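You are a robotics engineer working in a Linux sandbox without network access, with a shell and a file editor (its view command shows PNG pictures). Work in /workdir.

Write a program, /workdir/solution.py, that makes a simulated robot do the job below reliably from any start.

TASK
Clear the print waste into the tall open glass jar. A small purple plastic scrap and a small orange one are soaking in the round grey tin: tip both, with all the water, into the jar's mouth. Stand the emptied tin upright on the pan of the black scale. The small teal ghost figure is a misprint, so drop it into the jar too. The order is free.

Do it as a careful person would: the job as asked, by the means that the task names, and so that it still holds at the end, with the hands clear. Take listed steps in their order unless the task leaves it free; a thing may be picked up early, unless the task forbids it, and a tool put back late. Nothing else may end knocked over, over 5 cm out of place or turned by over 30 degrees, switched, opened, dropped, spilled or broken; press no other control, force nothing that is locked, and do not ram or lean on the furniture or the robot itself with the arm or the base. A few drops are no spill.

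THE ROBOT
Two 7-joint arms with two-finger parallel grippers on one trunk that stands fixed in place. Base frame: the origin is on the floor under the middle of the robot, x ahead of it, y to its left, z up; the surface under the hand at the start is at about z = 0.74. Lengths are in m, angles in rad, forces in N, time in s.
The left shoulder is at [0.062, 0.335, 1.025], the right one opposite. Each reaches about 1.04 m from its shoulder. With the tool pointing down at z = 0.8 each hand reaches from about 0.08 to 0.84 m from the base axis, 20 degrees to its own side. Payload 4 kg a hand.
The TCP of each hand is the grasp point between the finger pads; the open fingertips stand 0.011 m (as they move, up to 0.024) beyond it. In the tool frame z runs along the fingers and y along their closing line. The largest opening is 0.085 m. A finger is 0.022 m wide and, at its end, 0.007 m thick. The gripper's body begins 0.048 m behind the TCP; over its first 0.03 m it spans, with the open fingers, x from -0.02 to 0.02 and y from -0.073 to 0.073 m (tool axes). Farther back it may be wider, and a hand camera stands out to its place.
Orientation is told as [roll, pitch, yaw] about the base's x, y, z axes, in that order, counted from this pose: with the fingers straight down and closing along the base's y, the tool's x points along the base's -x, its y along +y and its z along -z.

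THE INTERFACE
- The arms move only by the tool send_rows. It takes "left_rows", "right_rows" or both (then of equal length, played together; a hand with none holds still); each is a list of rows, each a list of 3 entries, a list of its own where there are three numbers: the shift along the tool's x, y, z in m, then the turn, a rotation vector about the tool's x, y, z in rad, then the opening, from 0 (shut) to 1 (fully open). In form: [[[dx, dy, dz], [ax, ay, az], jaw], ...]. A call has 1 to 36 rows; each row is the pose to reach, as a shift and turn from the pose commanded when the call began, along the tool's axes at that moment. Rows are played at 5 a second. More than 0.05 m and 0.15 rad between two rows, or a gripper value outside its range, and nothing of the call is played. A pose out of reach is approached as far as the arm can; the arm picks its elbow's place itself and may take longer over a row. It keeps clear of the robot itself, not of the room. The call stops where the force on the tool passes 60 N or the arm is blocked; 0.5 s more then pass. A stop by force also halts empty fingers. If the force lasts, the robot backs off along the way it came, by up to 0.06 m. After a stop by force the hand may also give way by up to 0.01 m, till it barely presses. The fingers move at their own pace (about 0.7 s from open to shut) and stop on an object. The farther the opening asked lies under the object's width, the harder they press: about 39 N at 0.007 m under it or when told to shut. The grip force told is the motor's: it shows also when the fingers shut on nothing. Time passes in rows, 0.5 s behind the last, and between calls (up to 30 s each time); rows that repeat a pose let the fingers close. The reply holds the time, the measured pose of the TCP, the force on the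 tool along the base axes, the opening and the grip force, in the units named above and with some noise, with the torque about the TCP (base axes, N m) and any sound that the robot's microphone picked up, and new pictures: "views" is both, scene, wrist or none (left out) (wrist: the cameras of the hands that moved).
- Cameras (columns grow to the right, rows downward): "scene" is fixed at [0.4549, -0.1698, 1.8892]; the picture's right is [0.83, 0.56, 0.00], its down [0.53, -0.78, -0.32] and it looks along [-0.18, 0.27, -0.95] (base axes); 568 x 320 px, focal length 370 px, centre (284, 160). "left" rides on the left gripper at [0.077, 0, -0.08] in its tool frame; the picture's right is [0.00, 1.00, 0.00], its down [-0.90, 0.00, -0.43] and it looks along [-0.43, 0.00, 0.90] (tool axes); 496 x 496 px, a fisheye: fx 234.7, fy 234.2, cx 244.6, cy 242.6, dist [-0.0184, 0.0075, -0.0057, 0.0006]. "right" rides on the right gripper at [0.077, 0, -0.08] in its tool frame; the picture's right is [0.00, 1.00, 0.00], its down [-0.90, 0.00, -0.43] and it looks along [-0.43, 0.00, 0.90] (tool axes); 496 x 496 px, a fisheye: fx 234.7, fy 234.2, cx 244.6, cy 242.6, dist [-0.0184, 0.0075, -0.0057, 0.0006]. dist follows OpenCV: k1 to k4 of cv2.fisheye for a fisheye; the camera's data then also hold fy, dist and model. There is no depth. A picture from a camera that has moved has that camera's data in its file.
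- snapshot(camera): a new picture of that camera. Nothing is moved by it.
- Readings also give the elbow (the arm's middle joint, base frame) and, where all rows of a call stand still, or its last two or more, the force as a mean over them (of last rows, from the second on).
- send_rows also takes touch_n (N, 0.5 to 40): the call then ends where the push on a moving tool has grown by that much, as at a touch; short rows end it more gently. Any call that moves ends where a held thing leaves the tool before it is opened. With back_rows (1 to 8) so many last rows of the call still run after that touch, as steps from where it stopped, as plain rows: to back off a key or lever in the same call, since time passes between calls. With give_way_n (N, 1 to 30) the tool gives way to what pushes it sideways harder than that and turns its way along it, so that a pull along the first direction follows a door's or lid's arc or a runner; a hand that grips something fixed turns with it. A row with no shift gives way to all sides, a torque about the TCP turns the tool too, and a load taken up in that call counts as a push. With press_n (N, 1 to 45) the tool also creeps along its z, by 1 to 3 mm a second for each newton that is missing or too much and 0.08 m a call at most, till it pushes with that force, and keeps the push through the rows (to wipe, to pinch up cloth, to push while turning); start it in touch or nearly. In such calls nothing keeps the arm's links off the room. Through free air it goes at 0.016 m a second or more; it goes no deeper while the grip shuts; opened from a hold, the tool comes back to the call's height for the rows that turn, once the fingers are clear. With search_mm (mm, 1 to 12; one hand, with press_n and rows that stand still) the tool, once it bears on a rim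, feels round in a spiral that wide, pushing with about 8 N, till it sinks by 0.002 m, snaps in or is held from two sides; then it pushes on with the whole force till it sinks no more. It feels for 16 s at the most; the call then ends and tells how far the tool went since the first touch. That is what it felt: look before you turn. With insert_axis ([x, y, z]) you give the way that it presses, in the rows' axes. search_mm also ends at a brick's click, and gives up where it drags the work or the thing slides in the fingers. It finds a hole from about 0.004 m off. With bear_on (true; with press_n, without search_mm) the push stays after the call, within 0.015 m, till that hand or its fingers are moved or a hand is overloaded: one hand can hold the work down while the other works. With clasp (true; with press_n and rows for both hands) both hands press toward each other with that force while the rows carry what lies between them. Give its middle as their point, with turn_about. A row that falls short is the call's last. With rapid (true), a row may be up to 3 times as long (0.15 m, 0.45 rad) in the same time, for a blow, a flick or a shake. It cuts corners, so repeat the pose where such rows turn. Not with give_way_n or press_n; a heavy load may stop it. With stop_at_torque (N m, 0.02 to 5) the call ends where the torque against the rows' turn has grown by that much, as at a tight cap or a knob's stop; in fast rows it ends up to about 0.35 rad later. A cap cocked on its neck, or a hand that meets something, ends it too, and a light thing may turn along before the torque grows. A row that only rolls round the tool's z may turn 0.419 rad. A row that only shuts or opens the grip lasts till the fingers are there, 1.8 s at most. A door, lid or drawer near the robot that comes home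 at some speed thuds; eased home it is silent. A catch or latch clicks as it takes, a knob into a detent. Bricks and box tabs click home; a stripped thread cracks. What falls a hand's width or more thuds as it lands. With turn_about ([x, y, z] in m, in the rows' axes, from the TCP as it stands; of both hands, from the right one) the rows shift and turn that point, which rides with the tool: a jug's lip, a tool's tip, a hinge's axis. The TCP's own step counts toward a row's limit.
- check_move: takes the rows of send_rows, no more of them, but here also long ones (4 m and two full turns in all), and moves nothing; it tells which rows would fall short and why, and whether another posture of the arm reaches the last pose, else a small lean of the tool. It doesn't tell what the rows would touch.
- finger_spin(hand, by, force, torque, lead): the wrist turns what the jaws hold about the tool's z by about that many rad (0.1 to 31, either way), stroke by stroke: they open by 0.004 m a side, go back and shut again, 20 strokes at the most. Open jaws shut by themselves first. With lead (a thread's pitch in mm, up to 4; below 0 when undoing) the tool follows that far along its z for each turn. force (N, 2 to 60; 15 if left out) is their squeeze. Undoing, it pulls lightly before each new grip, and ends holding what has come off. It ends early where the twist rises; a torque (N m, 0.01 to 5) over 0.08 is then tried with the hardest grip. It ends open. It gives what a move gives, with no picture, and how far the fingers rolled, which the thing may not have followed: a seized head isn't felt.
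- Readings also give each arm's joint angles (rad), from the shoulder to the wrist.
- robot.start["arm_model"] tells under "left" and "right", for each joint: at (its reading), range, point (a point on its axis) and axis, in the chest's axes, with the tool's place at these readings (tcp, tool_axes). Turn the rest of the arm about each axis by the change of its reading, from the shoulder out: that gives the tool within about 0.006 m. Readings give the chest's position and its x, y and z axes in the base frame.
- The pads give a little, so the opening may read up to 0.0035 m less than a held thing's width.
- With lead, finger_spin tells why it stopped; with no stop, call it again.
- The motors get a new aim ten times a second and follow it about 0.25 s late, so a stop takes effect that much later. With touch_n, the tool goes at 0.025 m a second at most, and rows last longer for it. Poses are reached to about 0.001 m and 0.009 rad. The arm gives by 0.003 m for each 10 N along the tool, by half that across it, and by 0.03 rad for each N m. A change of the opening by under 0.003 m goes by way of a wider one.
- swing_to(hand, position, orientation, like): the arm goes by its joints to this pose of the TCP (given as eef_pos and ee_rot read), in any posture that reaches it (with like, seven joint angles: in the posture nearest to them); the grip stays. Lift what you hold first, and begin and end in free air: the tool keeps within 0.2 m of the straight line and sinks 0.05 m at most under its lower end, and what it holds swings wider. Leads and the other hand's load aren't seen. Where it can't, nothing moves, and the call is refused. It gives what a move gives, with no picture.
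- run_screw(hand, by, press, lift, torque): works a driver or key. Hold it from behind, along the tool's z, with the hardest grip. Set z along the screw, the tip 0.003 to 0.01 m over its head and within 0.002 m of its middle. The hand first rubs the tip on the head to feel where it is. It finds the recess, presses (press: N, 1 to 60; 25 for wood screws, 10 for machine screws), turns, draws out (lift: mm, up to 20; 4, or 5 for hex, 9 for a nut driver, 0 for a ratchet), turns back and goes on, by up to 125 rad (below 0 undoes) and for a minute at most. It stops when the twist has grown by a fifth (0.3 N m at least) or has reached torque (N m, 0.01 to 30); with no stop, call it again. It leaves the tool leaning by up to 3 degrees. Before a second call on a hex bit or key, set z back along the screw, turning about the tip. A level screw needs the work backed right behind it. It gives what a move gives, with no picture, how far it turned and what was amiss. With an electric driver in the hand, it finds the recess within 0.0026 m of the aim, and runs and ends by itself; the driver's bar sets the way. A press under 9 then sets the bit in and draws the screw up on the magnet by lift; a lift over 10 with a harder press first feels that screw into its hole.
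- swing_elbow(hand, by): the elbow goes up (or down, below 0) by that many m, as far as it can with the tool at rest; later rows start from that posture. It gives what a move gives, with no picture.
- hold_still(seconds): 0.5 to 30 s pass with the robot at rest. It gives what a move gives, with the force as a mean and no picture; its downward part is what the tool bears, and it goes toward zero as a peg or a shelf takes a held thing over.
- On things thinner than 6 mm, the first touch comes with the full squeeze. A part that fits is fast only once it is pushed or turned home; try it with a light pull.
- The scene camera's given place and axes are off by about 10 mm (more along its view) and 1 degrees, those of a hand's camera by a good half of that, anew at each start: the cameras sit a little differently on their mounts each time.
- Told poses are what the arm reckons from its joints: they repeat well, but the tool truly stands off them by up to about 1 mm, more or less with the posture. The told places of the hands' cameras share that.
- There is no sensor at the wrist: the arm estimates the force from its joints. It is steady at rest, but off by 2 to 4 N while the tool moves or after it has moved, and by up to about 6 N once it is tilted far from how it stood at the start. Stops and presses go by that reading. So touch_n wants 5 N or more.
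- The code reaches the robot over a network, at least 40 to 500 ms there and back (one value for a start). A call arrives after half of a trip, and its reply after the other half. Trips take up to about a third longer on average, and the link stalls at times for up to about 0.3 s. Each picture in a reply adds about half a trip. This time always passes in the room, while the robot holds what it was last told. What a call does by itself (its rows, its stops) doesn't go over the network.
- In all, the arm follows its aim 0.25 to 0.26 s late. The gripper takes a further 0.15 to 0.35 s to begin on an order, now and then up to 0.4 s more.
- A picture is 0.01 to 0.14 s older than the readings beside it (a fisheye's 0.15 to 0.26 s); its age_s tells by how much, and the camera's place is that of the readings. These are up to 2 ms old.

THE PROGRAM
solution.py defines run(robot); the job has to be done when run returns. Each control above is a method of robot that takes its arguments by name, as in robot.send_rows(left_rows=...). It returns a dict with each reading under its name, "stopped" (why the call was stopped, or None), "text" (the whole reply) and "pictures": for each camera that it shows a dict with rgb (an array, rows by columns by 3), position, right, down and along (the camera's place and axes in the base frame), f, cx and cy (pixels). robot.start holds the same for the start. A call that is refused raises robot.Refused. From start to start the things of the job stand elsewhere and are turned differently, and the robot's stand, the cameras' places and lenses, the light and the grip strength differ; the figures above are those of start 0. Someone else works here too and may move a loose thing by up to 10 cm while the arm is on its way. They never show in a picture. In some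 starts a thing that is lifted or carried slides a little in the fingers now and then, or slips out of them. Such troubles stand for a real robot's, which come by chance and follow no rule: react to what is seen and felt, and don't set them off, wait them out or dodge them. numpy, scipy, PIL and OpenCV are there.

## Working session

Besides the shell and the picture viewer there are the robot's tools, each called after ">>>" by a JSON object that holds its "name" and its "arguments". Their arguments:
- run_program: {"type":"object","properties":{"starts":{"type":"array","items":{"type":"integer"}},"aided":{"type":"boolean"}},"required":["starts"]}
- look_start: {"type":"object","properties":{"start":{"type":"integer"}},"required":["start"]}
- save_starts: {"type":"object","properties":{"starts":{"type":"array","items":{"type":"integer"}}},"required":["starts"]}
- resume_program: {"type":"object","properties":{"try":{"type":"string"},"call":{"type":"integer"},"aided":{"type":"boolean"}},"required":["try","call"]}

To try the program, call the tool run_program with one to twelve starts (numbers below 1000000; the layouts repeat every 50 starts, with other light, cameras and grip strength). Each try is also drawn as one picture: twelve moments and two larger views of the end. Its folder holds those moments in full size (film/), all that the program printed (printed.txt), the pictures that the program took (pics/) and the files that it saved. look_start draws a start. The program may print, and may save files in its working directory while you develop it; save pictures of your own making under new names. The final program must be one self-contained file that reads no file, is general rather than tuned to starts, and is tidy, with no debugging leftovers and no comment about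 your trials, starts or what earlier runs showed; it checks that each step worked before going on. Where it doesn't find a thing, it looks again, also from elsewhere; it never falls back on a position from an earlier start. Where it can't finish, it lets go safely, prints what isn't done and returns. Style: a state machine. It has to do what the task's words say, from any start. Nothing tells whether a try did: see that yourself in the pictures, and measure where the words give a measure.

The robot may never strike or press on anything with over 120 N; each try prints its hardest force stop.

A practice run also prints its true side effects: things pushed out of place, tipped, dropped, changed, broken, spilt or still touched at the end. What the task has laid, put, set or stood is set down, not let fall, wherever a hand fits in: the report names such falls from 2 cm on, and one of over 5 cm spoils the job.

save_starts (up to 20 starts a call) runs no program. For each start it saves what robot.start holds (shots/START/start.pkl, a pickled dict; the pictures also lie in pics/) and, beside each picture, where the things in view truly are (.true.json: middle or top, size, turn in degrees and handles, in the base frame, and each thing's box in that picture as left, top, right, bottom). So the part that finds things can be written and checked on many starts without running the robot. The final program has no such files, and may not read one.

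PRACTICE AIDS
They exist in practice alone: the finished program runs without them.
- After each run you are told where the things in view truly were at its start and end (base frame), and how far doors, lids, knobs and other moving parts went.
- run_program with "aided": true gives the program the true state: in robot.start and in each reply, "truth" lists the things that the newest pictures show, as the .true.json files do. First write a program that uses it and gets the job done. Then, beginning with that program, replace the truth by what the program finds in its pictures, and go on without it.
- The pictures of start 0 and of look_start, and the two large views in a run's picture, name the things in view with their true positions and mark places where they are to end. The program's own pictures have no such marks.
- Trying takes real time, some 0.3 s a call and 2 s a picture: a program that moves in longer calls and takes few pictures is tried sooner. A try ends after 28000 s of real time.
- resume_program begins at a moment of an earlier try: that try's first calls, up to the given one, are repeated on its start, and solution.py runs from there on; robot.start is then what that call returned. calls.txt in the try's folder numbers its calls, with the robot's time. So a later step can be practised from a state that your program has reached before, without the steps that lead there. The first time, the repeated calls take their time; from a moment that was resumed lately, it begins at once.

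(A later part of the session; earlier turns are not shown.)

```bash
cd /workdir && cat src/f_job.py
```

```text
# ---------------------------------------------------------------- the job

CHORES = {"pour": "the tin is not emptied into the jar",
          "stand": "the tin does not stand on the scale's pan",
          "ghost": "the teal ghost is not in the jar"}
# Camera places with heading and lean, and the resting pose: for the left arm, mirrored for the right one.
LOOKOUTS = np.array([(0.50, 0.16, 1.14, -1.3, 0.6), (0.62, 0.22, 1.10, 0.0, 0.15), (0.50, 0.26, 1.12, 0.9, 0.3)])
REST = np.array([0.30, 0.58, 1.12, -1.0, 0.6])
ROUND_THINGS = {"jar": (jar_evidence, 0.4), "tin": (tin_evidence, 0.22), "ghost": (ghost_evidence, 0.45)}
MAY_MOVE = 0.12  # how far from its last place a thing is looked for
MAX_VISITS = 9


class Job:
    """The state machine. Each state is a method that does one step, checks it and returns the next state.

    survey -> choose
    choose -> locate_ghost -> grip_ghost -> aim_ghost -> drop_ghost -> choose
    choose -> locate_tin -> grip_tin -> aim_tin -> pour -> locate_pan -> stand_tin -> choose
    choose -> inspect_jar
    A thing that has moved leads one state back, one that is not found leads to survey,
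    a Trouble leads to recover, and a state that comes up too often leads to abandon.
    """

    def __init__(self, robot):
        self.robot = robot
        readings = dict(robot.start)
        self.arm, self.idle_arm = (Arm(robot, side, readings) for side in ("left", "right"))
        self.table = Table()
        self.places = self.table.places
        self.todo = list(CHORES)
        self.undone = []
        self.visits = Counter()
        self.surveys = 0
        self.held = None
        self.grip = None  # the pose that the thing at hand is taken with
        self.goal = None  # the pose that it is being brought to
        self.ghost_axis = None
        self.tin_level = TABLE_Z

    def run(self):
        state = self.survey
        while state:
            note('==', state.__name__)  #D
            self.visits[state] += state not in (self.choose, self.abandon)
            try:
                state = state() if self.visits[state] <= MAX_VISITS else self.abandon
            except (Trouble, self.robot.Refused) as trouble:
                print(f"{state.__name__}: {trouble}")
                note('TROUBLE', trouble)  #D
                state = self.recover if self.todo else None
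        print("Not done: " + "; ".join(self.undone) if self.undone else "Done.")

    # ---- shared steps

    def use(self, arm):
        """Hand the work to an arm; the other one rests at its side."""
        if arm is not self.arm:
            self.arm.travel(self.arm.mirrored(REST))
            self.arm, self.idle_arm = arm, self.arm

    def look_down(self, name, lean=0.0, heading=None):
        self.arm.travel(self.table.viewpoint(self.arm, self.places[name], lean, heading))
        return self.arm.view()

    def track(self, name, view, reach=MAY_MOVE):
        """Find a round thing near its last place; returns how far off that was, or infinity."""
        evidence, least = ROUND_THINGS[name]
        place, score = find_round([view], evidence, around(self.places[name], reach))
        return self.update(name, place) if score > least else np.inf

    def update(self, name, place):
        moved, self.places[name] = apart(place, self.places[name]), place[:2]
        return moved

    def track_ghost(self, view):
        if self.ghost_axis is None:
            return self.track("ghost", view, 0.05)
        seen = measure_ghost(view, self.places["ghost"], 0.05)
        return apart(seen[0], self.places["ghost"]) if seen else np.inf

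    def tin_rim(self, view, place, level, reach):
        """The place of the tin that stands near there on this level, or None."""
        rim, sharpness = find_rim(view, np.r_[place, level + TIN_HEIGHT], reach * np.eye(3)[:2], ring())
        note('rim', rim, sharpness)  #D
        return rim[:2] if sharpness > 0.52 else None

    def lift(self, name):
        """Lift what the fingers have closed on, and make sure that it came along."""
        if self.arm.is_holding():
            self.held = name
            self.arm.rise()
        self.check_hold()

    def check_hold(self):
        if not self.arm.is_holding():
            raise Trouble("the fingers hold nothing")

    def set_down(self, pose):
        self.arm.travel(raised(pose))
        self.arm.lower_to_touch(pose)
        self.held = None
        self.arm.let_go()

    # ---- general states

    def survey(self):
        """Look over the table with both hands, each time from other places."""
        views = [] if self.surveys else [arm.view(self.robot.start["pictures"][arm.side])
                                         for arm in (self.arm, self.idle_arm)]
        shift = np.r_[0.06 * unit(2.4 * self.surveys), 0, 0, 0] * (self.surveys > 0)
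        self.surveys += 1
        for arm in (self.idle_arm, self.arm) if self.held else (self.arm, self.idle_arm):
            self.use(arm)
            for *camera, heading, lean in arm.mirrored(LOOKOUTS) + shift:
                arm.travel(pose_at(camera, heading, lean, CAMERA_IN_TOOL))
                views.append(arm.view())
        self.calibrate_cameras(views)
        found = {"ghost": find_ghost(views, WORK_AREA), "pan": find_pan(views, TABLE_AREA)}
        for name in ("jar", "tin"):
            evidence, least = ROUND_THINGS[name]
            place, score = find_round(views, evidence, WORK_AREA)
            found[name] = place if score > 0.7 * least else None
        self.places.update({name: place for name, place in found.items() if place is not None and name != self.held})
        known = [(place, SIZES[name][0] if name in SIZES else SCALE_WIDTH / 2) for name, place in self.places.items()]
        self.table.clutter = cKDTree(find_clutter(views, known))
        note('places', self.places, self.table.clutter.n)  #D
        return self.choose

    def calibrate_cameras(self, views):
        arms = {arm.side: arm for arm in (self.arm, self.idle_arm)}
        if not all(arm.mount.any() for arm in arms.values()):
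            for side, mount in calibrate(views).items():
                arms[side].mount = mount
        for view in views:
            view.remount(arms[view.side].mount)

    def choose(self):
        """Go on with the first chore that is left."""
        if not self.todo:
            return self.inspect_jar
        if self.todo[0] == "ghost":
            needed, state = {"jar", "ghost"}, self.aim_ghost if self.held else self.locate_ghost
        else:
            carry = self.aim_tin if self.todo[0] == "pour" else self.locate_pan
            needed, state = {"jar", "tin", "pan"}, carry if self.held else self.locate_tin
        return state if needed <= self.places.keys() else self.survey

    def recover(self):
        """Bring the hand back up, with its load if it still has one."""
        self.arm.set_jaw(self.arm.jaw)
        if self.held and self.arm.is_holding():
            self.arm.rise()
            return self.choose
        lost, self.held = self.held, None
        self.arm.let_go()
        return self.survey if lost else self.choose

    def abandon(self):
        """Give up on the thing at hand, and set it down where there is room."""
        chores = self.todo[:-1] or self.todo
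        self.undone += [CHORES[chore] for chore in chores]
        self.todo = self.todo[len(chores):]
        self.visits.clear()
        if self.held:
            spot, tin = self.table.free_spot(self.held), self.arm.tin
            self.set_down(tin.standing(spot, TABLE_Z, self.grip[3]) if tin else np.r_[spot, self.grip[2:]])
        return self.choose

    def finish_chore(self):
        self.todo.pop(0)
        self.visits.clear()
        return self.choose

    def inspect_jar(self):
        """See both scraps in the jar, from more than one side if need be, and clear the hands."""
        if CHORES["pour"] not in self.undone:
            missing = {"purple", "orange"}
            floor = np.r_[self.places["jar"], TABLE_Z + 0.03] + JAR_RADIUS * ring()
            above = self.table.viewpoint(self.arm, self.places["jar"], 0.3)
            for shift in ((0, 0), (0.035, 0), (-0.02, 0.03), (-0.02, -0.03)):
                if missing:
                    self.arm.travel(above + np.r_[shift, 0, 0, 0])
                    missing -= scraps_within(self.arm.view(), floor, 12)
            self.undone += [f"the {colour} scrap is not seen in the jar" for colour in sorted(missing)]
        self.arm.travel(self.arm.mirrored(REST))
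        return None

    # ---- the ghost

    def locate_ghost(self):
        """Measure the ghost from straight above, and choose the grip."""
        if apart(self.places["ghost"], self.places["jar"]) < JAR_RADIUS:
            return self.check_ghost
        arm, grip = self.table.plan_ghost((self.arm, self.idle_arm), self.ghost_axis)
        self.use(arm)
        view = self.look_down("ghost", heading=grip[3])
        seen = measure_ghost(view, self.places["ghost"], MAY_MOVE)
        note('ghost', seen)  #D
        if not seen:
            return self.survey
        place, axis, slenderness = seen
        if self.update("ghost", place) > 0.025:
            return self.locate_ghost
        self.ghost_axis = axis if slenderness > 1.22 else None
        self.grip = usable(self.table.ghost_grip(arm, grip[4], self.ghost_axis), "take the ghost")[-1]
        return self.grip_ghost

    def grip_ghost(self):
        """Go down round the ghost while it stays put, and pinch it lightly: it is brittle."""
        arm = self.arm
        arm.travel(backed_off(self.grip))
        if self.track_ghost(arm.view()) > 0.012:
            return self.locate_ghost
        self.grip[:2] = self.places["ghost"]
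        arm.move(self.grip, SLOW, touch_n=8)
        if self.track_ghost(arm.view()) > 0.012:
            arm.let_go()
            return self.locate_ghost
        arm.pinch_gently(GHOST_HEIGHT, GHOST_RADIUS)
        self.lift("ghost")
        return self.aim_ghost

    def aim_ghost(self):
        """Carry the ghost over the jar's mouth, until the jar is seen right under it."""
        self.goal = usable(self.table.ghost_drop(self.arm, self.grip[4]), "reach the jar")[-1]
        self.arm.travel(raised(self.goal))
        self.check_hold()
        moved = self.track("jar", self.arm.view())
        return self.drop_ghost if moved < 0.008 else self.aim_ghost if moved < np.inf else self.survey

    def drop_ghost(self):
        """Dip the ghost into the mouth and open the fingers just enough."""
        arm = self.arm
        self.goal[:2] = self.places["jar"]
        arm.move(self.goal, SLOW, touch_n=8)
        note('dip', find_round([arm.view()], jar_evidence, around(self.places["jar"], 0.05)))  #D
        self.held = None
        self.places["ghost"] = self.places["jar"]
        arm.set_jaw(arm.read("opening") + 0.016)
        arm.move(raised(arm.pose()), STEADY)
        arm.let_go()
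        return self.check_ghost

    def check_ghost(self):
        """See the ghost on the jar's floor."""
        view = self.look_down("jar", lean=0.3)
        for _ in range(4): self.robot.hold_still(seconds=5); scraps_within(self.arm.view(), np.r_[self.places["jar"], TABLE_Z + 0.03] + JAR_RADIUS * ring(), 1)  #D
        if self.track("jar", view) < np.inf and measure_ghost(view, self.places["jar"], JAR_RADIUS - 0.008):
            return self.finish_chore
        del self.places["ghost"]
        return self.survey

    # ---- the tin

    def locate_tin(self):
        """Measure the tin from straight above, and choose the grip."""
        arm, grip = self.table.plan_tin((self.arm, self.idle_arm), self.tin_level, "pour" in self.todo)
        self.use(arm)
        moved = self.track("tin", self.look_down("tin", lean=0.4, heading=grip[3]))
        if moved > 0.02:
            return self.locate_tin if moved < np.inf else self.survey
        plan = self.table.tin_grip(arm, HeldTin(grip[4]), self.places["tin"], self.tin_level)
        self.grip = usable(plan, "take the tin")[-1]
        return self.grip_tin

    def grip_tin(self):
        """Slide the open fingers round the tin while it stays put, shut them and lift it level."""
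        arm, tin = self.arm, HeldTin(self.grip[4])
        arm.travel(backed_off(self.grip))
        view = arm.view()
        self.tin_rim(view, self.places["tin"], self.tin_level, 0.03)  #D
        if self.track("tin", view) > 0.008:
            return self.locate_tin
        self.grip = tin.standing(self.places["tin"], self.tin_level, self.grip[3])
        arm.move(backed_off(self.grip), SLOW)
        arm.move(self.grip, SLOW, touch_n=8)
        place = self.tin_rim(arm.view(), self.places["tin"], self.tin_level, 0.03)
        if place is None or apart(place, self.places["tin"]) > 0.01:
            arm.let_go()
            return self.locate_tin
        arm.set_jaw(0.0)
        arm.tin = tin
        self.lift("tin")
        return self.choose

    def aim_tin(self):
        """Bring the tin's lip over the jar's mouth, until the jar is seen right under it."""
        arm = self.arm
        self.goal = usable(self.table.pour(arm, arm.tin), "pour")[0]
        arm.travel(self.goal)
        self.check_hold()
        view = arm.view()
        arm.tin.measure(view)
        moved = self.track("jar", view)
        return self.pour if moved < 0.008 else self.aim_tin if moved < np.inf else self.survey

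    def pour(self):
        """Tilt the tin about its lip, let it drain, see that the scraps are out, and tilt it back."""
        arm, heading = self.arm, self.goal[3]
        arm.move(self.table.pour_poses(arm.tin, heading, [SAFE_TILT])[0], SLOW)
        for first, last in itertools.pairwise([SAFE_TILT, np.pi / 2, EMPTY_TILT, EMPTY_TILT]):
            arm.follow(self.table.pour_poses(arm.tin, heading, np.linspace(first, last, 21)[1:]))
            view = arm.view()
            arm.tin.measure(view)
            left_over = arm.tin.scraps(view)
        arm.follow(self.table.pour_poses(arm.tin, heading, np.linspace(EMPTY_TILT, SAFE_TILT, 18)))
        self.check_hold()
        return self.aim_tin if left_over else self.finish_chore

    def locate_pan(self):
        """See the scale's pan again, from above."""
        arm = self.arm
        self.goal = usable(self.table.tin_grip(arm, arm.tin, self.places["pan"], PAN_Z), "reach the scale")[-1]
        view = self.look_down("pan", arm.tin.lean - SAFE_TILT, self.goal[3])
        self.check_hold()
        arm.tin.measure(view)
        place = find_pan([view], around(self.places["pan"], MAY_MOVE))
        if place is None:
            return self.survey
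        return self.stand_tin if self.update("pan", place) < 0.015 else self.locate_pan

    def stand_tin(self):
        """Set the tin down on the pan, and see it stand there."""
        self.set_down(self.arm.tin.standing(self.places["pan"], PAN_Z, self.goal[3]))
        self.places["tin"], self.tin_level = self.places["pan"], PAN_Z
        place = self.tin_rim(self.look_down("pan", lean=0.4), self.places["pan"], PAN_Z, 0.04)
        return self.finish_chore if place is not None else self.survey


def run(robot):
    Job(robot).run()
```

View /workdir/start0/pics/000_scene.png

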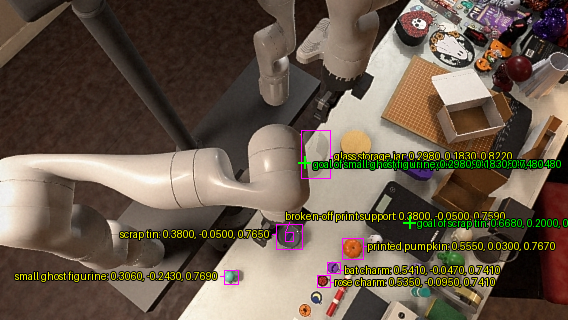

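```bash
cd /workdir && ls runs && ls runs/009_start10 && grep -n -i "crash\|thud" runs/009_start10/log.txt | head; cat runs/009_start11/log.txt 2>/dev/null | cut -c1-170 | head -150
```

```text
003_start0
004_start4
005_start4
006_start0
006_start1
006_start11
006_start13
006_start15
006_start2
006_start3
006_start5
006_start6
006_start7
006_start8
006_start9
007_start0
007_start8
008_start1
008_start11
008_start13
008_start15
008_start2
008_start3
008_start30
008_start31
008_start4
008_start5
008_start50
008_start7
009_start10
009_start12
009_start14
009_start16
009_start17
009_start18
009_start6
009_start9
010_start14
010_start17
010_start8
calls.txt
data.pkl
film
film.png
log.txt
pics
printed.txt
solution.py
53:  76s r send_ [ 0.396  0.099  0.957 -1.227 -0.784] q[ 0.9  0.6  0.7  1.7 -1.2  1.3 -1. ] o0.0752 g40  thud tin@[-9  0  3] t88
57:  81s r send_ [ 0.404  0.074  0.957 -1.224 -1.48 ] q[ 0.5  1.   0.3  1.8 -1.6  1.8 -0.4] o0.0752 g40  thud tin@[-9  0  3] t128
122:  154s r send_ [ 0.451 -0.044  0.974 -0.074 -0.001] q[ 0.5  0.5 -0.2  1.5  0.1  1.2 -0.8] o0.0384 g1 stopped in row 19 (right hand): the held thing left the tool; the commanded pose is now the measured one crash MOVED ghost [  7.296 -15.95  -59.971] t1
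```

```bash
cd /workdir && cat runs/009_start12/log.txt | cut -c1-190 | head -170; cat exp1.py
```

```text
== survey
  pic 0
  pic 1
  5s l swing [ 0.495  0.178  1.03  -1.301  0.601] q[-0.   0.3  0.   1.8 -0.7  1.1  1.7] o0.0853 g0   ghost [ 0.427 -0.158  0.769] t0 tin [ 0.48  -0.05   0.765] t0 jar [0.412 0.147 0.822] t0 
  pic 2
  9s l send_ [0.555 0.22  1.01  0.001 0.148] q[ 0.5  0.4  0.4  1.5 -0.2  1.1 -0.1] o0.0853 g0  
  pic 3
  12s l send_ [0.469 0.221 1.02  0.9   0.302] q[ 1.   0.3  0.7  1.7  0.1  1.1 -1.3] o0.0853 g0  
  pic 4
  17s l send_ [ 0.301  0.58   1.12  -0.996  0.602] q[-0.9  0.3  0.4  1.5 -0.6  1.8  2.3] o0.0853 g0  
  21s r send_ [ 0.495 -0.178  1.03   1.3    0.599] q[ 0.2  0.3  0.4  1.8 -0.8  1.1  1.8] o0.0853 g0  
  pic 5
  24s r send_ [ 0.556 -0.22   1.01  -0.     0.152] q[ 0.7  0.5  0.8  1.5 -0.3  1.2  0.1] o0.0853 g0  
  pic 6
  27s r send_ [ 0.469 -0.221  1.02  -0.903  0.298] q[ 1.3  0.4  1.2  1.7 -0.1  1.1 -1. ] o0.0853 g0  
  pic 7
calib 659 577 [-2.819 -0.446 -3.825 -1.1    5.45  -1.916  2.615  6.271 18.395  2.522 -9.679  3.915]
find_ghost 0.961 [ 0.424 -0.156]
find_pan 8 [0.768 0.198] 0.000 0.593
jar_evidence 8 [0.411 0.147] 0.645 next 0.353
tin_evidence 8 [ 0.478 -0.052] 0.356 next 0.205
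places ghost=[ 0.424 -0.156] pan=[0.768 0.198] jar=[0.411 0.147] tin=[ 0.478 -0.052] 11780
== choose
== locate_tin
plan tin right [5.585 0.785] [1.005 0.527 0.878]
plan tin right [5.585 0.611] [1.119 0.353 0.825]
plan tin left [4.189 0.785] [1.116 0.909 0.926]
plan tin left [4.363 0.611] [1.151 0.971 0.739]
  44s r send_ [ 0.301 -0.58   1.123  1.004  0.599] q[-0.7  0.3  0.7  1.5 -0.6  1.9  2.4] o0.0853 g0  
  50s l send_ [ 0.495 -0.018  0.975 -2.095  0.403] q[ 0.4  0.7 -0.   1.2 -0.4  1.3  1.8] o0.0853 g0  
  pic 8
tin_evidence 1 [ 0.478 -0.05 ] 0.620 next 0.127
== grip_tin
  52s l send_ [ 0.501 -0.011  0.974 -2.093  0.782] q[ 0.2  0.8 -0.2  1.3 -0.7  1.4  2. ] o0.0853 g0  
  54s l send_ [ 0.5   -0.011  0.823 -2.093  0.787] q[ 0.2  1.  -0.2  1.4 -0.7  1.1  2.2] o0.0853 g0  
  pic 9
rim [ 0.478 -0.051  0.79 ] 0.715
tin_evidence 1 [ 0.478 -0.05 ] 0.345 next 0.256
  56s l send_ [ 0.5   -0.011  0.824 -2.096  0.786] q[ 0.2  1.  -0.2  1.4 -0.7  1.1  2.2] o0.0853 g0  
  59s l send_ [ 0.476 -0.054  0.774 -2.098  0.782] q[ 0.2  1.1 -0.2  1.4 -0.7  1.   2.3] o0.0853 g0   tin@[-10  -1   3] t0
  pic 10
rim [ 0.479 -0.048  0.79 ] 0.692
  61s l send_ [ 0.477 -0.053  0.775 -2.098  0.783] q[ 0.2  1.1 -0.2  1.4 -0.7  1.   2.3] o0.0744 g33   tin@[-10  -1   4] t0
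  64s l send_ [ 0.477 -0.054  0.975 -2.099  0.782] q[ 0.3  0.7 -0.2  1.3 -0.7  1.3  2. ] o0.0744 g33   tin@[-10   0   4] t0
== choose
== aim_tin
  68s l send_ [ 0.441  0.184  0.974 -2.266  0.18 ] q[ 0.2  0.4 -0.   1.7 -0.2  1.2  2.1] o0.0744 g33   tin@[-11  -1   3] t35
  pic 11
held rim [-4.125 18.062] 0.692
jar_evidence 1 [0.41  0.148] 0.757 next 0.280
== pour
  69s l send_ [ 0.441  0.185  0.973 -2.268  0.173] q[ 0.2  0.4 -0.   1.7 -0.2  1.2  2.1] o0.0744 g32   tin@[-10   0   3] t35
  74s l send_ [ 0.429  0.17   0.958 -2.271 -0.787] q[1.1 0.4 0.1 1.9 0.8 1.1 0.9] o0.0744 g32   tin@[-10   0   3] t90
  pic 12
held rim [-6.5   18.562] 0.812
scraps 438 137
  79s l send_ [ 0.414  0.152  0.959 -2.268 -1.483] q[1.4 0.9 0.3 1.9 1.  1.5 0.4] o0.0744 g32  thud, thud tin@[-11  -1   3] t129
  pic 13
held rim [-6.25  19.375] 0.809
scraps 0 0
  84s l send_ [ 0.414  0.154  0.96  -2.268 -1.483] q[1.4 0.9 0.3 1.9 1.  1.5 0.4] o0.0744 g32   tin@[-11   0   3] t129
  pic 14
held rim [-6.    19.438] 0.789
scraps 0 0
  88s l send_ [ 0.441  0.184  0.972 -2.272  0.178] q[ 0.2  0.4 -0.   1.7 -0.2  1.2  2.1] o0.0744 g33   tin@[-10  -1   4] t35
== finish_chore
== choose
== locate_pan
  93s l send_ [ 0.589  0.347  0.982 -0.703  0.175] q[ 0.1  0.5  0.4  1.5 -0.4  1.1  1. ] o0.0744 g32   tin@[-10   0   3] t34
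  pic 15
held rim [-5.687 17.375] 0.745
find_pan 1 [0.766 0.2  ] 0.000 0.622
== stand_tin
  97s l send_ [ 0.772  0.198  0.974 -0.696  0.787] q[ 0.   0.7  0.1  1.4 -1.   0.6  1.4] o0.0744 g32   tin@[-9  1  3] t1
  100s l send_ [ 0.77   0.197  0.805 -0.693  0.785] q[-0.2  1.  -0.3  1.5 -1.3  0.3  2. ] o0.0744 g32   tin@[-9  0  4] t1
  102s l send_ [ 0.771  0.196  0.792 -0.694  0.789] q[-0.2  1.  -0.3  1.5 -1.4  0.3  2.1] o0.0744 g32 stopped in row 9 (left hand): the force on the tool changed by as much as was asked; the
touch 1.675 [-0.1  0.7  1.5]
  104s l send_ [ 0.769  0.196  0.792 -0.7    0.782] q[-0.2  1.  -0.3  1.5 -1.3  0.3  2. ] o0.0853 g0   tin@[-10  -1   3] t0 pan@[-27  -2  22] tNone
  106s l send_ [ 0.732  0.228  0.842 -0.698  0.784] q[-0.3  0.9 -0.3  1.6 -1.3  0.3  2. ] o0.0853 g0  
  108s l send_ [ 0.731  0.228  0.974 -0.7    0.78 ] q[-0.1  0.6 -0.   1.5 -1.   0.6  1.5] o0.0853 g0  
  110s l send_ [ 0.737  0.227  0.974 -0.7    0.401] q[ 0.2  0.7  0.3  1.1 -0.6  1.1  0.9] o0.0853 g0  
  pic 16
rim [0.762 0.201 0.808] 0.831
== finish_chore
== choose
== locate_ghost
plan ghost left [4.712 0.   ] 1.115 1.100
plan ghost left [ 3.316 -0.25 ] 1.129 0.960
plan ghost left [4.363 0.25 ] 1.146 0.927
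plan ghost left [ 3.491 -0.5  ] 1.105 0.773
plan ghost left [4.189 0.5  ] 1.147 0.773
plan ghost right [2.618 0.   ] 1.037 0.829
plan ghost right [ 1.396 -0.25 ] 1.107 0.753
plan ghost right [2.269 0.25 ] 1.122 0.763
plan ghost right [ 1.92 -0.5 ] 1.108 0.620
plan ghost right [1.92 0.5 ] 1.031 0.577
  114s l send_ [ 0.424 -0.08   0.994 -1.57   0.003] q[ 1.   0.6  0.2  1.2 -0.1  1.4  0.8] o0.0853 g0  
  pic 17
ghost ([ 0.423 -0.158] 1.369 1.020)
== grip_ghost
  116s l send_ [ 0.423 -0.157  0.973 -1.569  0.   ] q[ 1.   0.8  0.2  0.9 -0.2  1.5  0.7] o0.0853 g0  
  118s l send_ [ 0.423 -0.158  0.837 -1.576 -0.   ] q[ 1.   0.9  0.2  1.2 -0.2  1.1  0.8] o0.0853 g0  
  pic 18
ghost_evidence 1 [ 0.425 -0.158] 0.781 next 0.000
  121s l send_ [ 0.425 -0.158  0.768 -1.571  0.002] q[ 1.   1.   0.2  1.2 -0.2  1.   0.8] o0.0853 g0   ghost@[ 0 -2 -1] t0
  pic 19
ghost_evidence 1 [ 0.425 -0.157] 0.756 next 0.242
  123s l send_ [ 0.425 -0.158  0.768 -1.571  0.002] q[ 1.   1.   0.2  1.2 -0.2  1.   0.8] o0.0584 g0   ghost@[ 0 -2 -1] t0
  125s l send_ [ 0.425 -0.158  0.768 -1.571  0.002] q[ 1.   1.   0.2  1.2 -0.2  1.   0.8] o0.0560 g0   ghost@[ 0 -2 -1] t0
  126s l send_ [ 0.425 -0.158  0.768 -1.571  0.002] q[ 1.   1.   0.2  1.2 -0.2  1.   0.8] o0.0545 g0   ghost@[ 0 -2 -1] t0
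  128s l send_ [ 0.425 -0.158  0.768 -1.571  0.002] q[ 1.   1.   0.2  1.2 -0.2  1.   0.8] o0.0520 g0   ghost@[ 0 -2 -1] t0
  130s l send_ [ 0.425 -0.158  0.768 -1.571  0.002] q[ 1.   1.   0.2  1.2 -0.2  1.   0.8] o0.0508 g0   ghost@[ 0 -2 -1] t0
  132s l send_ [ 0.425 -0.158  0.768 -1.571  0.002] q[ 1.   1.   0.2  1.2 -0.2  1.   0.8] o0.0636 g1   ghost@[ 0 -2 -1] t0
  133s l send_ [ 0.425 -0.158  0.768 -1.571  0.002] q[ 1.   1.   0.2  1.2 -0.2  1.   0.8] o0.0464 g0   ghost@[ 0 -2 -1] t0
  135s l send_ [ 0.425 -0.158  0.768 -1.571  0.002] q[ 1.   1.   0.2  1.2 -0.2  1.   0.8] o0.0436 g0   ghost@[ 0 -2 -1] t0
  137s l send_ [ 0.425 -0.158  0.768 -1.571  0.002] q[ 1.   1.   0.2  1.2 -0.2  1.   0.8] o0.0416 g0   ghost@[ 0 -2 -1] t0
  138s l send_ [ 0.425 -0.158  0.768 -1.571  0.002] q[ 1.   1.   0.2  1.2 -0.2  1.   0.8] o0.0488 g2   ghost@[ 0  0 -1] t0
  140s l send_ [ 0.425 -0.158  0.768 -1.571  0.002] q[ 1.   1.   0.2  1.2 -0.2  1.   0.8] o0.0392 g2   ghost@[ 0  0 -1] t0
  142s l send_ [ 0.425 -0.158  0.768 -1.571  0.002] q[ 1.   1.   0.2  1.2 -0.2  1.   0.8] o0.0392 g10   ghost@[ 0  0 -1] t0
  145s l send_ [ 0.426 -0.158  0.974 -1.571  0.002] q[ 1.   0.8  0.2  0.9 -0.2  1.5  0.7] o0.0392 g10   ghost@[ 0  0 -1] t0
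== aim_ghost
  150s l send_ [ 0.409  0.148  0.975 -1.044 -0.004] q[ 0.8  0.3  0.4  1.8 -0.1  1.1  0.7] o0.0392 g10   ghost@[-1  1  0] t0
  pic 20
jar_evidence 1 [0.411 0.146] 0.701 next 0.401
== drop_ghost
  154s l send_ [ 0.41   0.146  0.908 -1.044  0.002] q[ 0.8  0.4  0.4  1.9 -0.2  0.9  0.7] o0.0392 g10   ghost@[0 0 0] t0
  pic 21
jar_evidence 1 [0.41  0.146] 0.677 next 0.301
dip ([0.41  0.146] 0.677)
  156s l send_ [ 0.41   0.146  0.908 -1.053  0.004] q[ 0.8  0.4  0.4  1.9 -0.2  0.9  0.8] o0.0552 g0  thud MOVED ghost [0.396 0.132 0.784] t0
  157s l send_ [ 0.41   0.145  0.974 -1.055  0.003] q[ 0.8  0.3  0.4  1.8 -0.1  1.1  0.7] o0.0552 g0  
  159s l send_ [ 0.411  0.145  0.974 -1.047  0.003] q[ 0.8  0.3  0.4  1.8 -0.1  1.1  0.7] o0.0853 g0  
== check_ghost
  161s l send_ [ 0.393  0.193  0.975 -1.219  0.3  ] q[ 0.5  0.1  0.4  2.1 -0.4  0.9  1.3] o0.0853 g0  
  pic 22
  166s r hold_ [ 0.302 -0.58   1.123  1.004  0.597] q[-0.7  0.3  0.7  1.5 -0.6  1.9  2.4] o0.0853 g0  
  pic 23
scraps 0 0
  172s r hold_ [ 0.302 -0.58   1.123  1.004  0.597] q[-0.7  0.3  0.7  1.5 -0.6  1.9  2.4] o0.0853 g0  
  pic 24
scraps 0 0
  178s r hold_ [ 0.302 -0.58   1.123  1.004  0.597] q[-0.7  0.3  0.7  1.5 -0.6  1.9  2.4] o0.0853 g0  
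  pic 25
scraps 0 0
  184s r hold_ [ 0.302 -0.58   1.123  1.004  0.597] q[-0.7  0.3  0.7  1.5 -0.6  1.9  2.4] o0.0853 g0  
  pic 26
scraps 0 0
jar_evidence 1 [0.41  0.148] 0.766 next 0.250
== finish_chore
== choose
== inspect_jar
  185s l send_ [ 0.393  0.194  1.024 -1.219  0.3  ] q[ 0.6  0.   0.4  2.  -0.3  1.   1.2] o0.0853 g0  
  187s l swing [ 0.393  0.195  1.024 -1.22   0.3  ] q[ 0.2  0.   0.1  1.9 -0.3  1.   1.2] o0.0853 g0  
  188s l send_ [ 0.392  0.195  0.975 -1.22   0.3  ] q[ 0.2  0.1  0.   2.1 -0.4  0.9  1.3] o0.0853 g0  
  pic 27
scraps 0 0
  190s l send_ [ 0.392  0.195  1.024 -1.218  0.302] q[ 0.2  0.   0.   1.9 -0.3  1.   1.2] o0.0853 g0  
  191s l swing [ 0.428  0.195  1.024 -1.218  0.3  ] q[ 0.2  0.1  0.1  1.9 -0.3  1.   1.2] o0.0853 g0  
  192s l send_ [ 0.427  0.195  0.974 -1.219  0.302] q[ 0.2  0.2  0.   2.  -0.4  0.9  1.3] o0.0853 g0  
  pic 28
scraps 0 0
  194s l send_ [ 0.373  0.225  0.975 -1.216  0.304] q[ 0.1  0.   0.1  2.1 -0.4  0.9  1.4] o0.0853 g0  
  pic 29
scraps 0 0
  195s l send_ [ 0.373  0.224  1.024 -1.218  0.302] q[ 0.1 -0.   0.1  2.  -0.3  1.1  1.3] o0.0853 g0  
  197s l swing [ 0.373  0.165  1.024 -1.22   0.3  ] q[ 0.2  0.  -0.   2.  -0.3  1.   1.1] o0.0853 g0  
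  198s l send_ [ 0.372  0.165  0.976 -1.219  0.3  ] q[ 0.2  0.1 -0.   2.1 -0.3  0.8  1.1] o0.0853 g0  
  pic 30
scraps 0 0
  200s l send_ [ 0.372  0.165  1.024 -1.218  0.302] q[ 0.2  0.  -0.   2.  -0.3  1.   1.1] o0.0853 g0  
def run(robot):
    spy=_Spy(robot);J=Job(spy);J.use(J.idle_arm);A=J.arm
    def grab(target):
        for k in range(2):
            g=np.array(_T['ghost']['centre']);A.travel(np.r_[g[0]-0.05,g[1],0.98,0,0]);spy.snapshot(camera='right')
        g=np.array(_T['ghost']['centre']);h=0
        if _T['ghost']['tilt']>30:
            m=measure_ghost(A.view(),g[:2],0.05);h=(m[1]+np.pi/2)%np.pi-np.pi/2
        A.travel(np.r_[g[:2],0.84,h,0]);spy.snapshot(camera='right');g=np.array(_T['ghost']['centre'])
        A.move(np.r_[g[:2],0.84,h,0]);A.move(np.r_[g[:2],0.767,h,0],SLOW)
        for o in np.r_[0.044,np.arange(0.039,0.028,-0.001),0]:
            A.set_jaw(o)
            if A.read('grasp_force')>target or A.readings.get('heard')=='crash': break
    A.travel(np.r_[0.45,-0.25,1.0,0,0]);spy.snapshot(camera='right')
    if robot.start['left_eef_pos'][0]==_S0: grab(60);return
    for H in (0.14,0.155,0.17,0.18,0.19,0.2,0.22):
        try:
            grab(20);A.move(raised(A.pose(),0.8));A.move(np.r_[0.45,-0.27,0.767+H,0,0]);note('DROP',H)
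        except Trouble: pass
        A.set_jaw(0.085);spy.snapshot(camera='right')
        if 'crash' in str(A.readings.get('heard')): return
_S0= 0.3432
```

```bash
cd /workdir && for s in 8 14 17; do echo == $s; grep -o "^ *[0-9]*s\|o0\.[0-9]* g[0-9]*.*" runs/010_start$s/log.txt | paste - - | cut -c1-70 | head -36 | tr '\n' '|' | sed 's/ghost@//g; s/  */ /g'; echo; done; head -30 runs/010_start14/calls.txt | cut -c1-200; grep -n "crash" runs/00[345]*/printed.txt | head
```

```text
== 8
 5s	o0.0851 g0 ghost [ 0.558 -0.312 0.769] t0 tin [0.48 0. 0.7| 11s	o0.0851 g0 | 13s	o0.0851 g0 | 15s	o0.0851 g0 | 16s	o0.0851 g0 | 18s	o0.0851 g0 | 20s	o0.0851 g0 | 23s	o0.0851 g0 [-1 0 -2] t0| 25s	o0.0439 g0 [-1 0 -2] t0| 26s	o0.0403 g4 [-1 -1 -2] t0| 28s	o0.0403 g7 [-1 -1 -2] t0| 29s	o0.0403 g11 [-1 -1 -2] t0| 31s	o0.0403 g16 [-1 -1 -2] t0| 32s	o0.0403 g20 [-1 -1 -2] t0| 33s	o0.0403 g25 [-1 -1 -2] t0| 34s	o0.0403 g25 [-1 -1 -2] t0| 36s	o0.0403 g33 [-1 -1 -2] t0| 37s	o0.0403 g41 [-1 -1 -2] t0| 38s	o0.0403 g41 [-1 -1 -2] t0| 40s	o0.0403 g42 [-1 -1 -2] t0| 41s	o0.0403 g41 [-1 -1 -2] t0|
== 14
 6s	o0.0851 g0 ghost [ 0.42 -0.338 0.769] t0 tin [ 0.48 -0.1 | 15s	o0.0851 g0 | 16s	o0.0851 g0 | 18s	o0.0851 g0 | 20s	o0.0851 g0 | 22s	o0.0851 g0 | 23s	o0.0851 g0 | 25s	o0.0851 g0 | 26s	o0.0851 g0 | 28s	o0.0851 g0 | 30s	o0.0851 g0 | 33s	o0.0851 g0 [ 0 0 -2] t0| 35s	o0.0440 g0 [ 0 0 -2] t0| 37s	o0.0400 g1 [ 0 -2 -2] t0| 39s	o0.0400 g4 [ 0 -2 -2] t0| 40s	o0.0400 g6 [ 0 -2 -2] t0| 42s	o0.0400 g9 [ 0 -2 -2] t0| 43s	o0.0400 g10 [ 0 -2 -2] t0| 44s	o0.0400 g13 [ 0 -2 -2] t0| 46s	o0.0400 g12 [ 0 -2 -2] t0| 47s	o0.0400 g17 [ 0 -2 -2] t0| 49s	o0.0400 g22 [ 0 -2 -2] t0| 50s	o0.0400 g22 [ 0 -2 -2] t0| 53s	o0.0400 g21 [ 0 -2 -2] t0| 55s	o0.0848 g0 thud MOVED ghost [ 0.415 -0.222 0.756] t96| 57s	o0.0848 g0 | 59s	o0.0848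 g0 | 60s	o0.0848 g0 | 62s	o0.0848 g0 | 63s	o0.0848 g0 | 66s	o0.0848 g0 | 68s	o0.0848 g0 | 70s	o0.0848 g0 | 72s	o0.0848 g0 | 74s	o0.0848 g0 [ 1 0 11] t96| 76s	o0.0448 g0 [ 1 0 11] t96|
== 17
 5s	o0.0853 g0 ghost [ 0.478 -0.232 0.769] t0 tin [ 0.48 -0.05 | 14s	o0.0853 g0 | 15s	o0.0853 g0 | 17s	o0.0853 g0 | 18s	o0.0853 g0 | 20s	o0.0853 g0 | 22s	o0.0853 g0 | 24s	o0.0853 g0 | 26s	o0.0853 g0 [ 1 0 -3] t0| 28s	o0.0444 g0 [ 1 0 -2] t0| 30s	o0.0400 g1 [ 1 0 -2] t0| 31s	o0.0400 g5 [ 1 0 -2] t0| 32s	o0.0400 g7 [ 1 0 -2] t0| 34s	o0.0400 g10 [ 1 0 -2] t0| 35s	o0.0400 g12 [ 1 0 -2] t0| 36s	o0.0400 g15 [ 1 0 -2] t0| 37s	o0.0400 g15 [ 1 0 -2] t0| 38s	o0.0400 g20 [ 1 0 -2] t0| 40s	o0.0400 g20 [ 0 1 -3] t0| 42s	o0.0400 g20 [ 1 0 -3] t0| 44s	o0.0853 g0 thud MOVED ghost [ 0.41 -0.222 0.756] t97| 46s	o0.0853 g0 | 48s	o0.0853 g0 | 49s	o0.0853 g0 | 50s	o0.0853 g0 | 52s	o0.0853 g0 | 53s	o0.0853 g0 | 57s	o0.0853 g0 | 59s	o0.0853 g0 | 61s	o0.0853 g0 | 64s	o0.0853 g0 [ 1 0 11] t97| 65s	o0.0435 g0 [ 0 0 11] t97| 67s	o0.0392 g0 [ 0 0 11] t97| 69s	o0.0384 g0 [ 0 0 11] t97| 71s	o0.0372 g0 [ 0 0 11] t97| 73s	o0.0368 g0 [ 0 0 11] t97|
1 5.5 s swing_to
2 14.6 s swing_to
3 16.1 s send_rows
4 16.4 s snapshot
5 18.5 s send_rows
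6 18.7 s snapshot
7 20.4 s send_rows
8 21.5 s swing_to
9 23.1 s send_rows
10 23.4 s snapshot
11 25.1 s send_rows
12 26.4 s swing_to
13 28.5 s send_rows
14 28.8 s snapshot
15 30.4 s send_rows
16 33.2 s send_rows
17 35.1 s send_rows
18 36.9 s send_rows
19 38.7 s send_rows
20 40.4 s send_rows
21 41.8 s send_rows
22 43.1 s send_rows
23 44.5 s send_rows
24 45.9 s send_rows
25 47.2 s send_rows
26 48.6 s send_rows
27 50.2 s send_rows
28 52.8 s send_rows
29 54.9 s send_rows
30 55.2 s snapshot
```

```bash
cd /workdir && grep -n -B3 "left the tool" runs/*/log.txt | cut -c1-260; for r in runs/00[789]*; do echo -n "$r "; awk '/== pour/{p=1} /== finish_chore/{p=0} p&&/^scraps/{printf "%s,%s  ",$2,$3}' $r/log.txt; echo; done; python3 ev.py 008 | cut -c1-600
```

```text
runs/006_start8/log.txt-4-gtop 16.4    0.0851 0.0 [0.8, 0.5, 1.1, 1.7, -0.5, 1.2, 0.5] 
runs/006_start8/log.txt-5-gpre 18.6    0.0683 0.0 [0.6, 0.8, 0.9, 1.6, -0.7, 1.1, 0.6] 
runs/006_start8/log.txt-6-gdown 21.2    0.0683 0.1 [0.5, 0.9, 0.8, 1.7, -0.8, 0.9, 0.7]  ghost@hand [0 0 0] t0
runs/006_start8/log.txt:7:gshut 23.2 stopped in row 2 (right hand): the held thing left the tool; the commanded pose is now the measured one crash  0.0211 42.0 [0.5, 0.9, 0.8, 1.7, -0.8, 0.9, 0.7]  ghost ((7.347, -15.851, -59.971), 0)
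--
runs/008_start4/log.txt-47-  68s r send_ [ 0.438 -0.322  0.767 -1.578 -0.003] q[ 0.4  0.7  0.5  2.1 -0.7  0.5 -0.9] o0.0403 g0   ghost@[-1 -2 -2] t0
runs/008_start4/log.txt-48-  70s r send_ [ 0.438 -0.322  0.767 -1.578 -0.003] q[ 0.4  0.7  0.5  2.1 -0.7  0.5 -0.9] o0.0403 g5   ghost@[-2 -2 -2] t0
runs/008_start4/log.txt-49-  71s r send_ [ 0.438 -0.322  0.767 -1.578 -0.003] q[ 0.4  0.7  0.5  2.1 -0.7  0.5 -0.9] o0.0403 g12   ghost@[-2 -2 -2] t0
runs/008_start4/log.txt:50:  74s r send_ [ 0.439 -0.322  0.892 -1.578 -0.003] q[ 0.6  0.4  0.8  2.  -0.4  0.9 -1.2] o0.0365 g0 stopped in row 9 (right hand): the held thing left the tool; the commanded pose is now the measured one  MOVED ghost [ 0.447 -0.362  
--
runs/009_start10/log.txt-119-  146s r send_ [ 0.435 -0.308  0.767 -0.7    0.   ] q[ 0.1  0.6  0.   2.1 -0.   0.4 -0.7] o0.0396 g7   ghost@[-3  0 -2] t0
runs/009_start10/log.txt-120-  150s r send_ [ 0.435 -0.308  0.974 -0.7   -0.002] q[ 0.1  0.2  0.   1.8 -0.   1.1 -0.7] o0.0396 g8   ghost@[-3  0 -2] t1
runs/009_start10/log.txt-121-== aim_ghost
runs/009_start10/log.txt:122:  154s r send_ [ 0.451 -0.044  0.974 -0.074 -0.001] q[ 0.5  0.5 -0.2  1.5  0.1  1.2 -0.8] o0.0384 g1 stopped in row 19 (right hand): the held thing left the tool; the commanded pose is now the measured one crash MOVED ghost [  7.29
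runs/007_start0 858,870  0,0  0,0  
runs/007_start8 896,959  0,0  0,0  
runs/008_start1 484,413  0,0  0,0  
runs/008_start11 813,120  0,0  0,0  
runs/008_start13 154,216  0,0  0,0  
runs/008_start15 60,658  0,0  0,0  
runs/008_start2 201,11  0,5  0,0  
runs/008_start3 780,84  0,0  0,0  
runs/008_start30 263,53  0,0  0,0  
runs/008_start31 0,201  0,0  0,0  
runs/008_start4 1439,724  0,0  0,0  
runs/008_start5 258,942  0,0  0,0  
runs/008_start50 380,692  0,0  0,0  
runs/008_start7 191,1819  0,0  0,0  
runs/009_start10 0,415  0,0  0,0  
runs/009_start12 438,137  0,0  0,0  
runs/009_start14 182,463  0,0  0,0  
runs/009_start16 500,174  0,0  0,0  
runs/009_start17 259,236  0,0  0,0  
runs/009_start18 938,668  0,0  0,0  
runs/009_start6 728,738  0,0  0,0  
runs/009_start9 2,414  0,0  0,0  
008_start1 >su G.95 pan57 j66 t34/22 >logh >grgh {ghost [0.292 -0.371 0.769] t0} {ghost [0.292 -0.373 0.769] t0} g09/00 >logh >logh >grgh g58 g65 g@[-2,0,-3]8N >aigh j63 >drgh j58 ~21t99 >chgh j52 >loti t48 >grti t43 t@[-8,0,5]24N >aiti j52 >po ~40t70 ~35t66 ~25t97 ~35t72 ~22t99 ~24t98 ~22t97 >lopa ~24t93 ~23t102 pan61 >stti ~21t99 touch-3.0 >inja 135 89
008_start2 >su G.95 pan66 j68 t40 >logh >grgh g79 g78 g@[0,-2,-2]9N >aigh g@[1,-1,1]7N j67 >drgh j59 ~22t97 >chgh j69 >loti t63 >grti t47 t@[-9,1,5]24N >aiti rim55 j64 >po ~183t78 ~170t45 ~21t100 >lopa pan70 >stti touch1.23 >inja 153 133
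008_start3 >su G.96 pan61 j63 t34/22 >logh >grgh g76 g74 g@[1,2,-2]10N >aigh j67 >drgh j63 ~34t0 >chgh j56 >loti t53 >grti t47 t@[-8,0,5]23N >aiti rim58 j67 >po ~29t121 ~30t113 ~22t100 >lopa pan62 >stti touch-1.3 >inja 117 107
008_start4 >su G.96 pan69 j61 t37/22 >logh >grgh g75 g76 g@[-2,-2,-2]12N {ghost [0.447 -0.362 0.756] t98} !!TROUBLE the held thing slipped out of the fingers >re >su G.98 pan67 j47/33 t36/23 >logh >grgh g@[-2,-1,10]10N >aigh j69 >drgh j58 ~21t97 >chgh j55 >loti t59 >grti t50 t@[-8,0,5]20N >aiti j48 >po ~23t97 ~23t103 ~24t94 ~24t98 ~21t100 ~20t98 ~21t97 >lopa pan59 >stti touch0.27 >inja 151 145
008_start5 >su G.94 pan55 j63 t35/21 >logh >grgh g77 g73 g@[2,1,-2]7N >aigh j57 >drgh j52 ~34t0 >chgh j69 >loti t55 >grti t43 t@[-6,0,6]28N >aiti j69 >po ~30t130 ~28t127 ~34t0 >lopa pan64 >stti touch1.51 >inja 146 102
008_start7 >su G.96 pan67 j59 t43 >logh >grgh g78 g76 g@[-2,-1,-1]10N >aigh j59 >drgh j62 ~34t0 >chgh j68 >loti t58 >grti t51 t@[-7,0,5]30N >aiti t@[-10,0,5]30N j65 >po >lopa pan71 >stti touch0.70 >inja 114 129
008_start11 >su G.97 pan62 j60 t36/22 >logh >grgh g78 g73 g@[-1,1,-2]9N >aigh j55 >drgh j47 ~21t100 >chgh j70 >loti t49 >grti t60 t@[-10,-1,4]36N >aiti j74 >po ~24t95 ~32t104 ~28t92 ~27t87 rim55 ~36t72 ~41t44 rim58 ~34t65 >lopa ~34t0 pan74 >stti touch2.72 >inja 0 110 0 93 0 100 0 125
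008_start13 >su G.93 pan59 j56 t33/18 >logh >grgh g71 g70 g@[0,-1,-2]8N >aigh j49/45 >drgh j47 ~21t96 >chgh j62 >loti t55 >grti t50 rim60 t@[-9,0,5]36N >aiti j56/48 >po ~53t115 ~36t140 ~24t97 ~26t104 rim61 ~23t98 ~38t58 ~24t96 >lopa ~28t108 ~27t92 pan63 >stti ~28t101 ~34t0 touch0.83 >inja 0 57 0 52 0 27 0 75
008_start15 >su G.96 pan69 j60 t34/20 >logh >grgh g74 g71 g@[3,1,-2]11N >aigh j67 >drgh j51 ~22t97 >chgh j48 >loti t55 >grti t50 t@[-7,-1,7]38N >aiti j51 >po ~27t92 ~21t100 ~21t97 >lopa pan67 >stti touch0.31 >inja 99 117
008_start30 >su G.94 pan67 j60 t33/22 >logh >grgh g77 g74 g@[0,0,-1]10N >aigh j48/33 >drgh j37/36 ~34t0 >chgh j66 >loti t55 >grti t55 t@[-9,0,4]24N >aiti j70 >po ~34t0 rim60 >lopa pan70 >stti touch0.15 >inja 134 72
008_start31 >su G.96 pan61 j65 t36/21 >logh >grgh g75 g76 g@[-1,0,-2]10N >aigh j69 >drgh j62 ~34t0 >chgh j63 >loti t53 >grti t52 t@[-7,0,5]31N >aiti j62 >po >lopa pan60 >stti touch0.32 >inja 0 146 0 135 0 163 0 147
008_start50 >su G.96 pan65 j52 t34/22 >logh >grgh g73 g77 g@[2,1,-3]10N >aigh j67 >drgh j64 ~35t3 ~34t0 >chgh j68 >loti t54 >grti t58 t@[-9,0,5]42N >aiti t@[-6,1,5]42N j60 >po ~42t25 ~95t61 ~37t69 ~22t99 ~23t98 ~25t97 ~25t107 >lopa ~27t85 ~36t101 pan74 >stti ~24t98 ~23t104 ~21t98 touch5.32 ~21t97 >inja 74 125
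```

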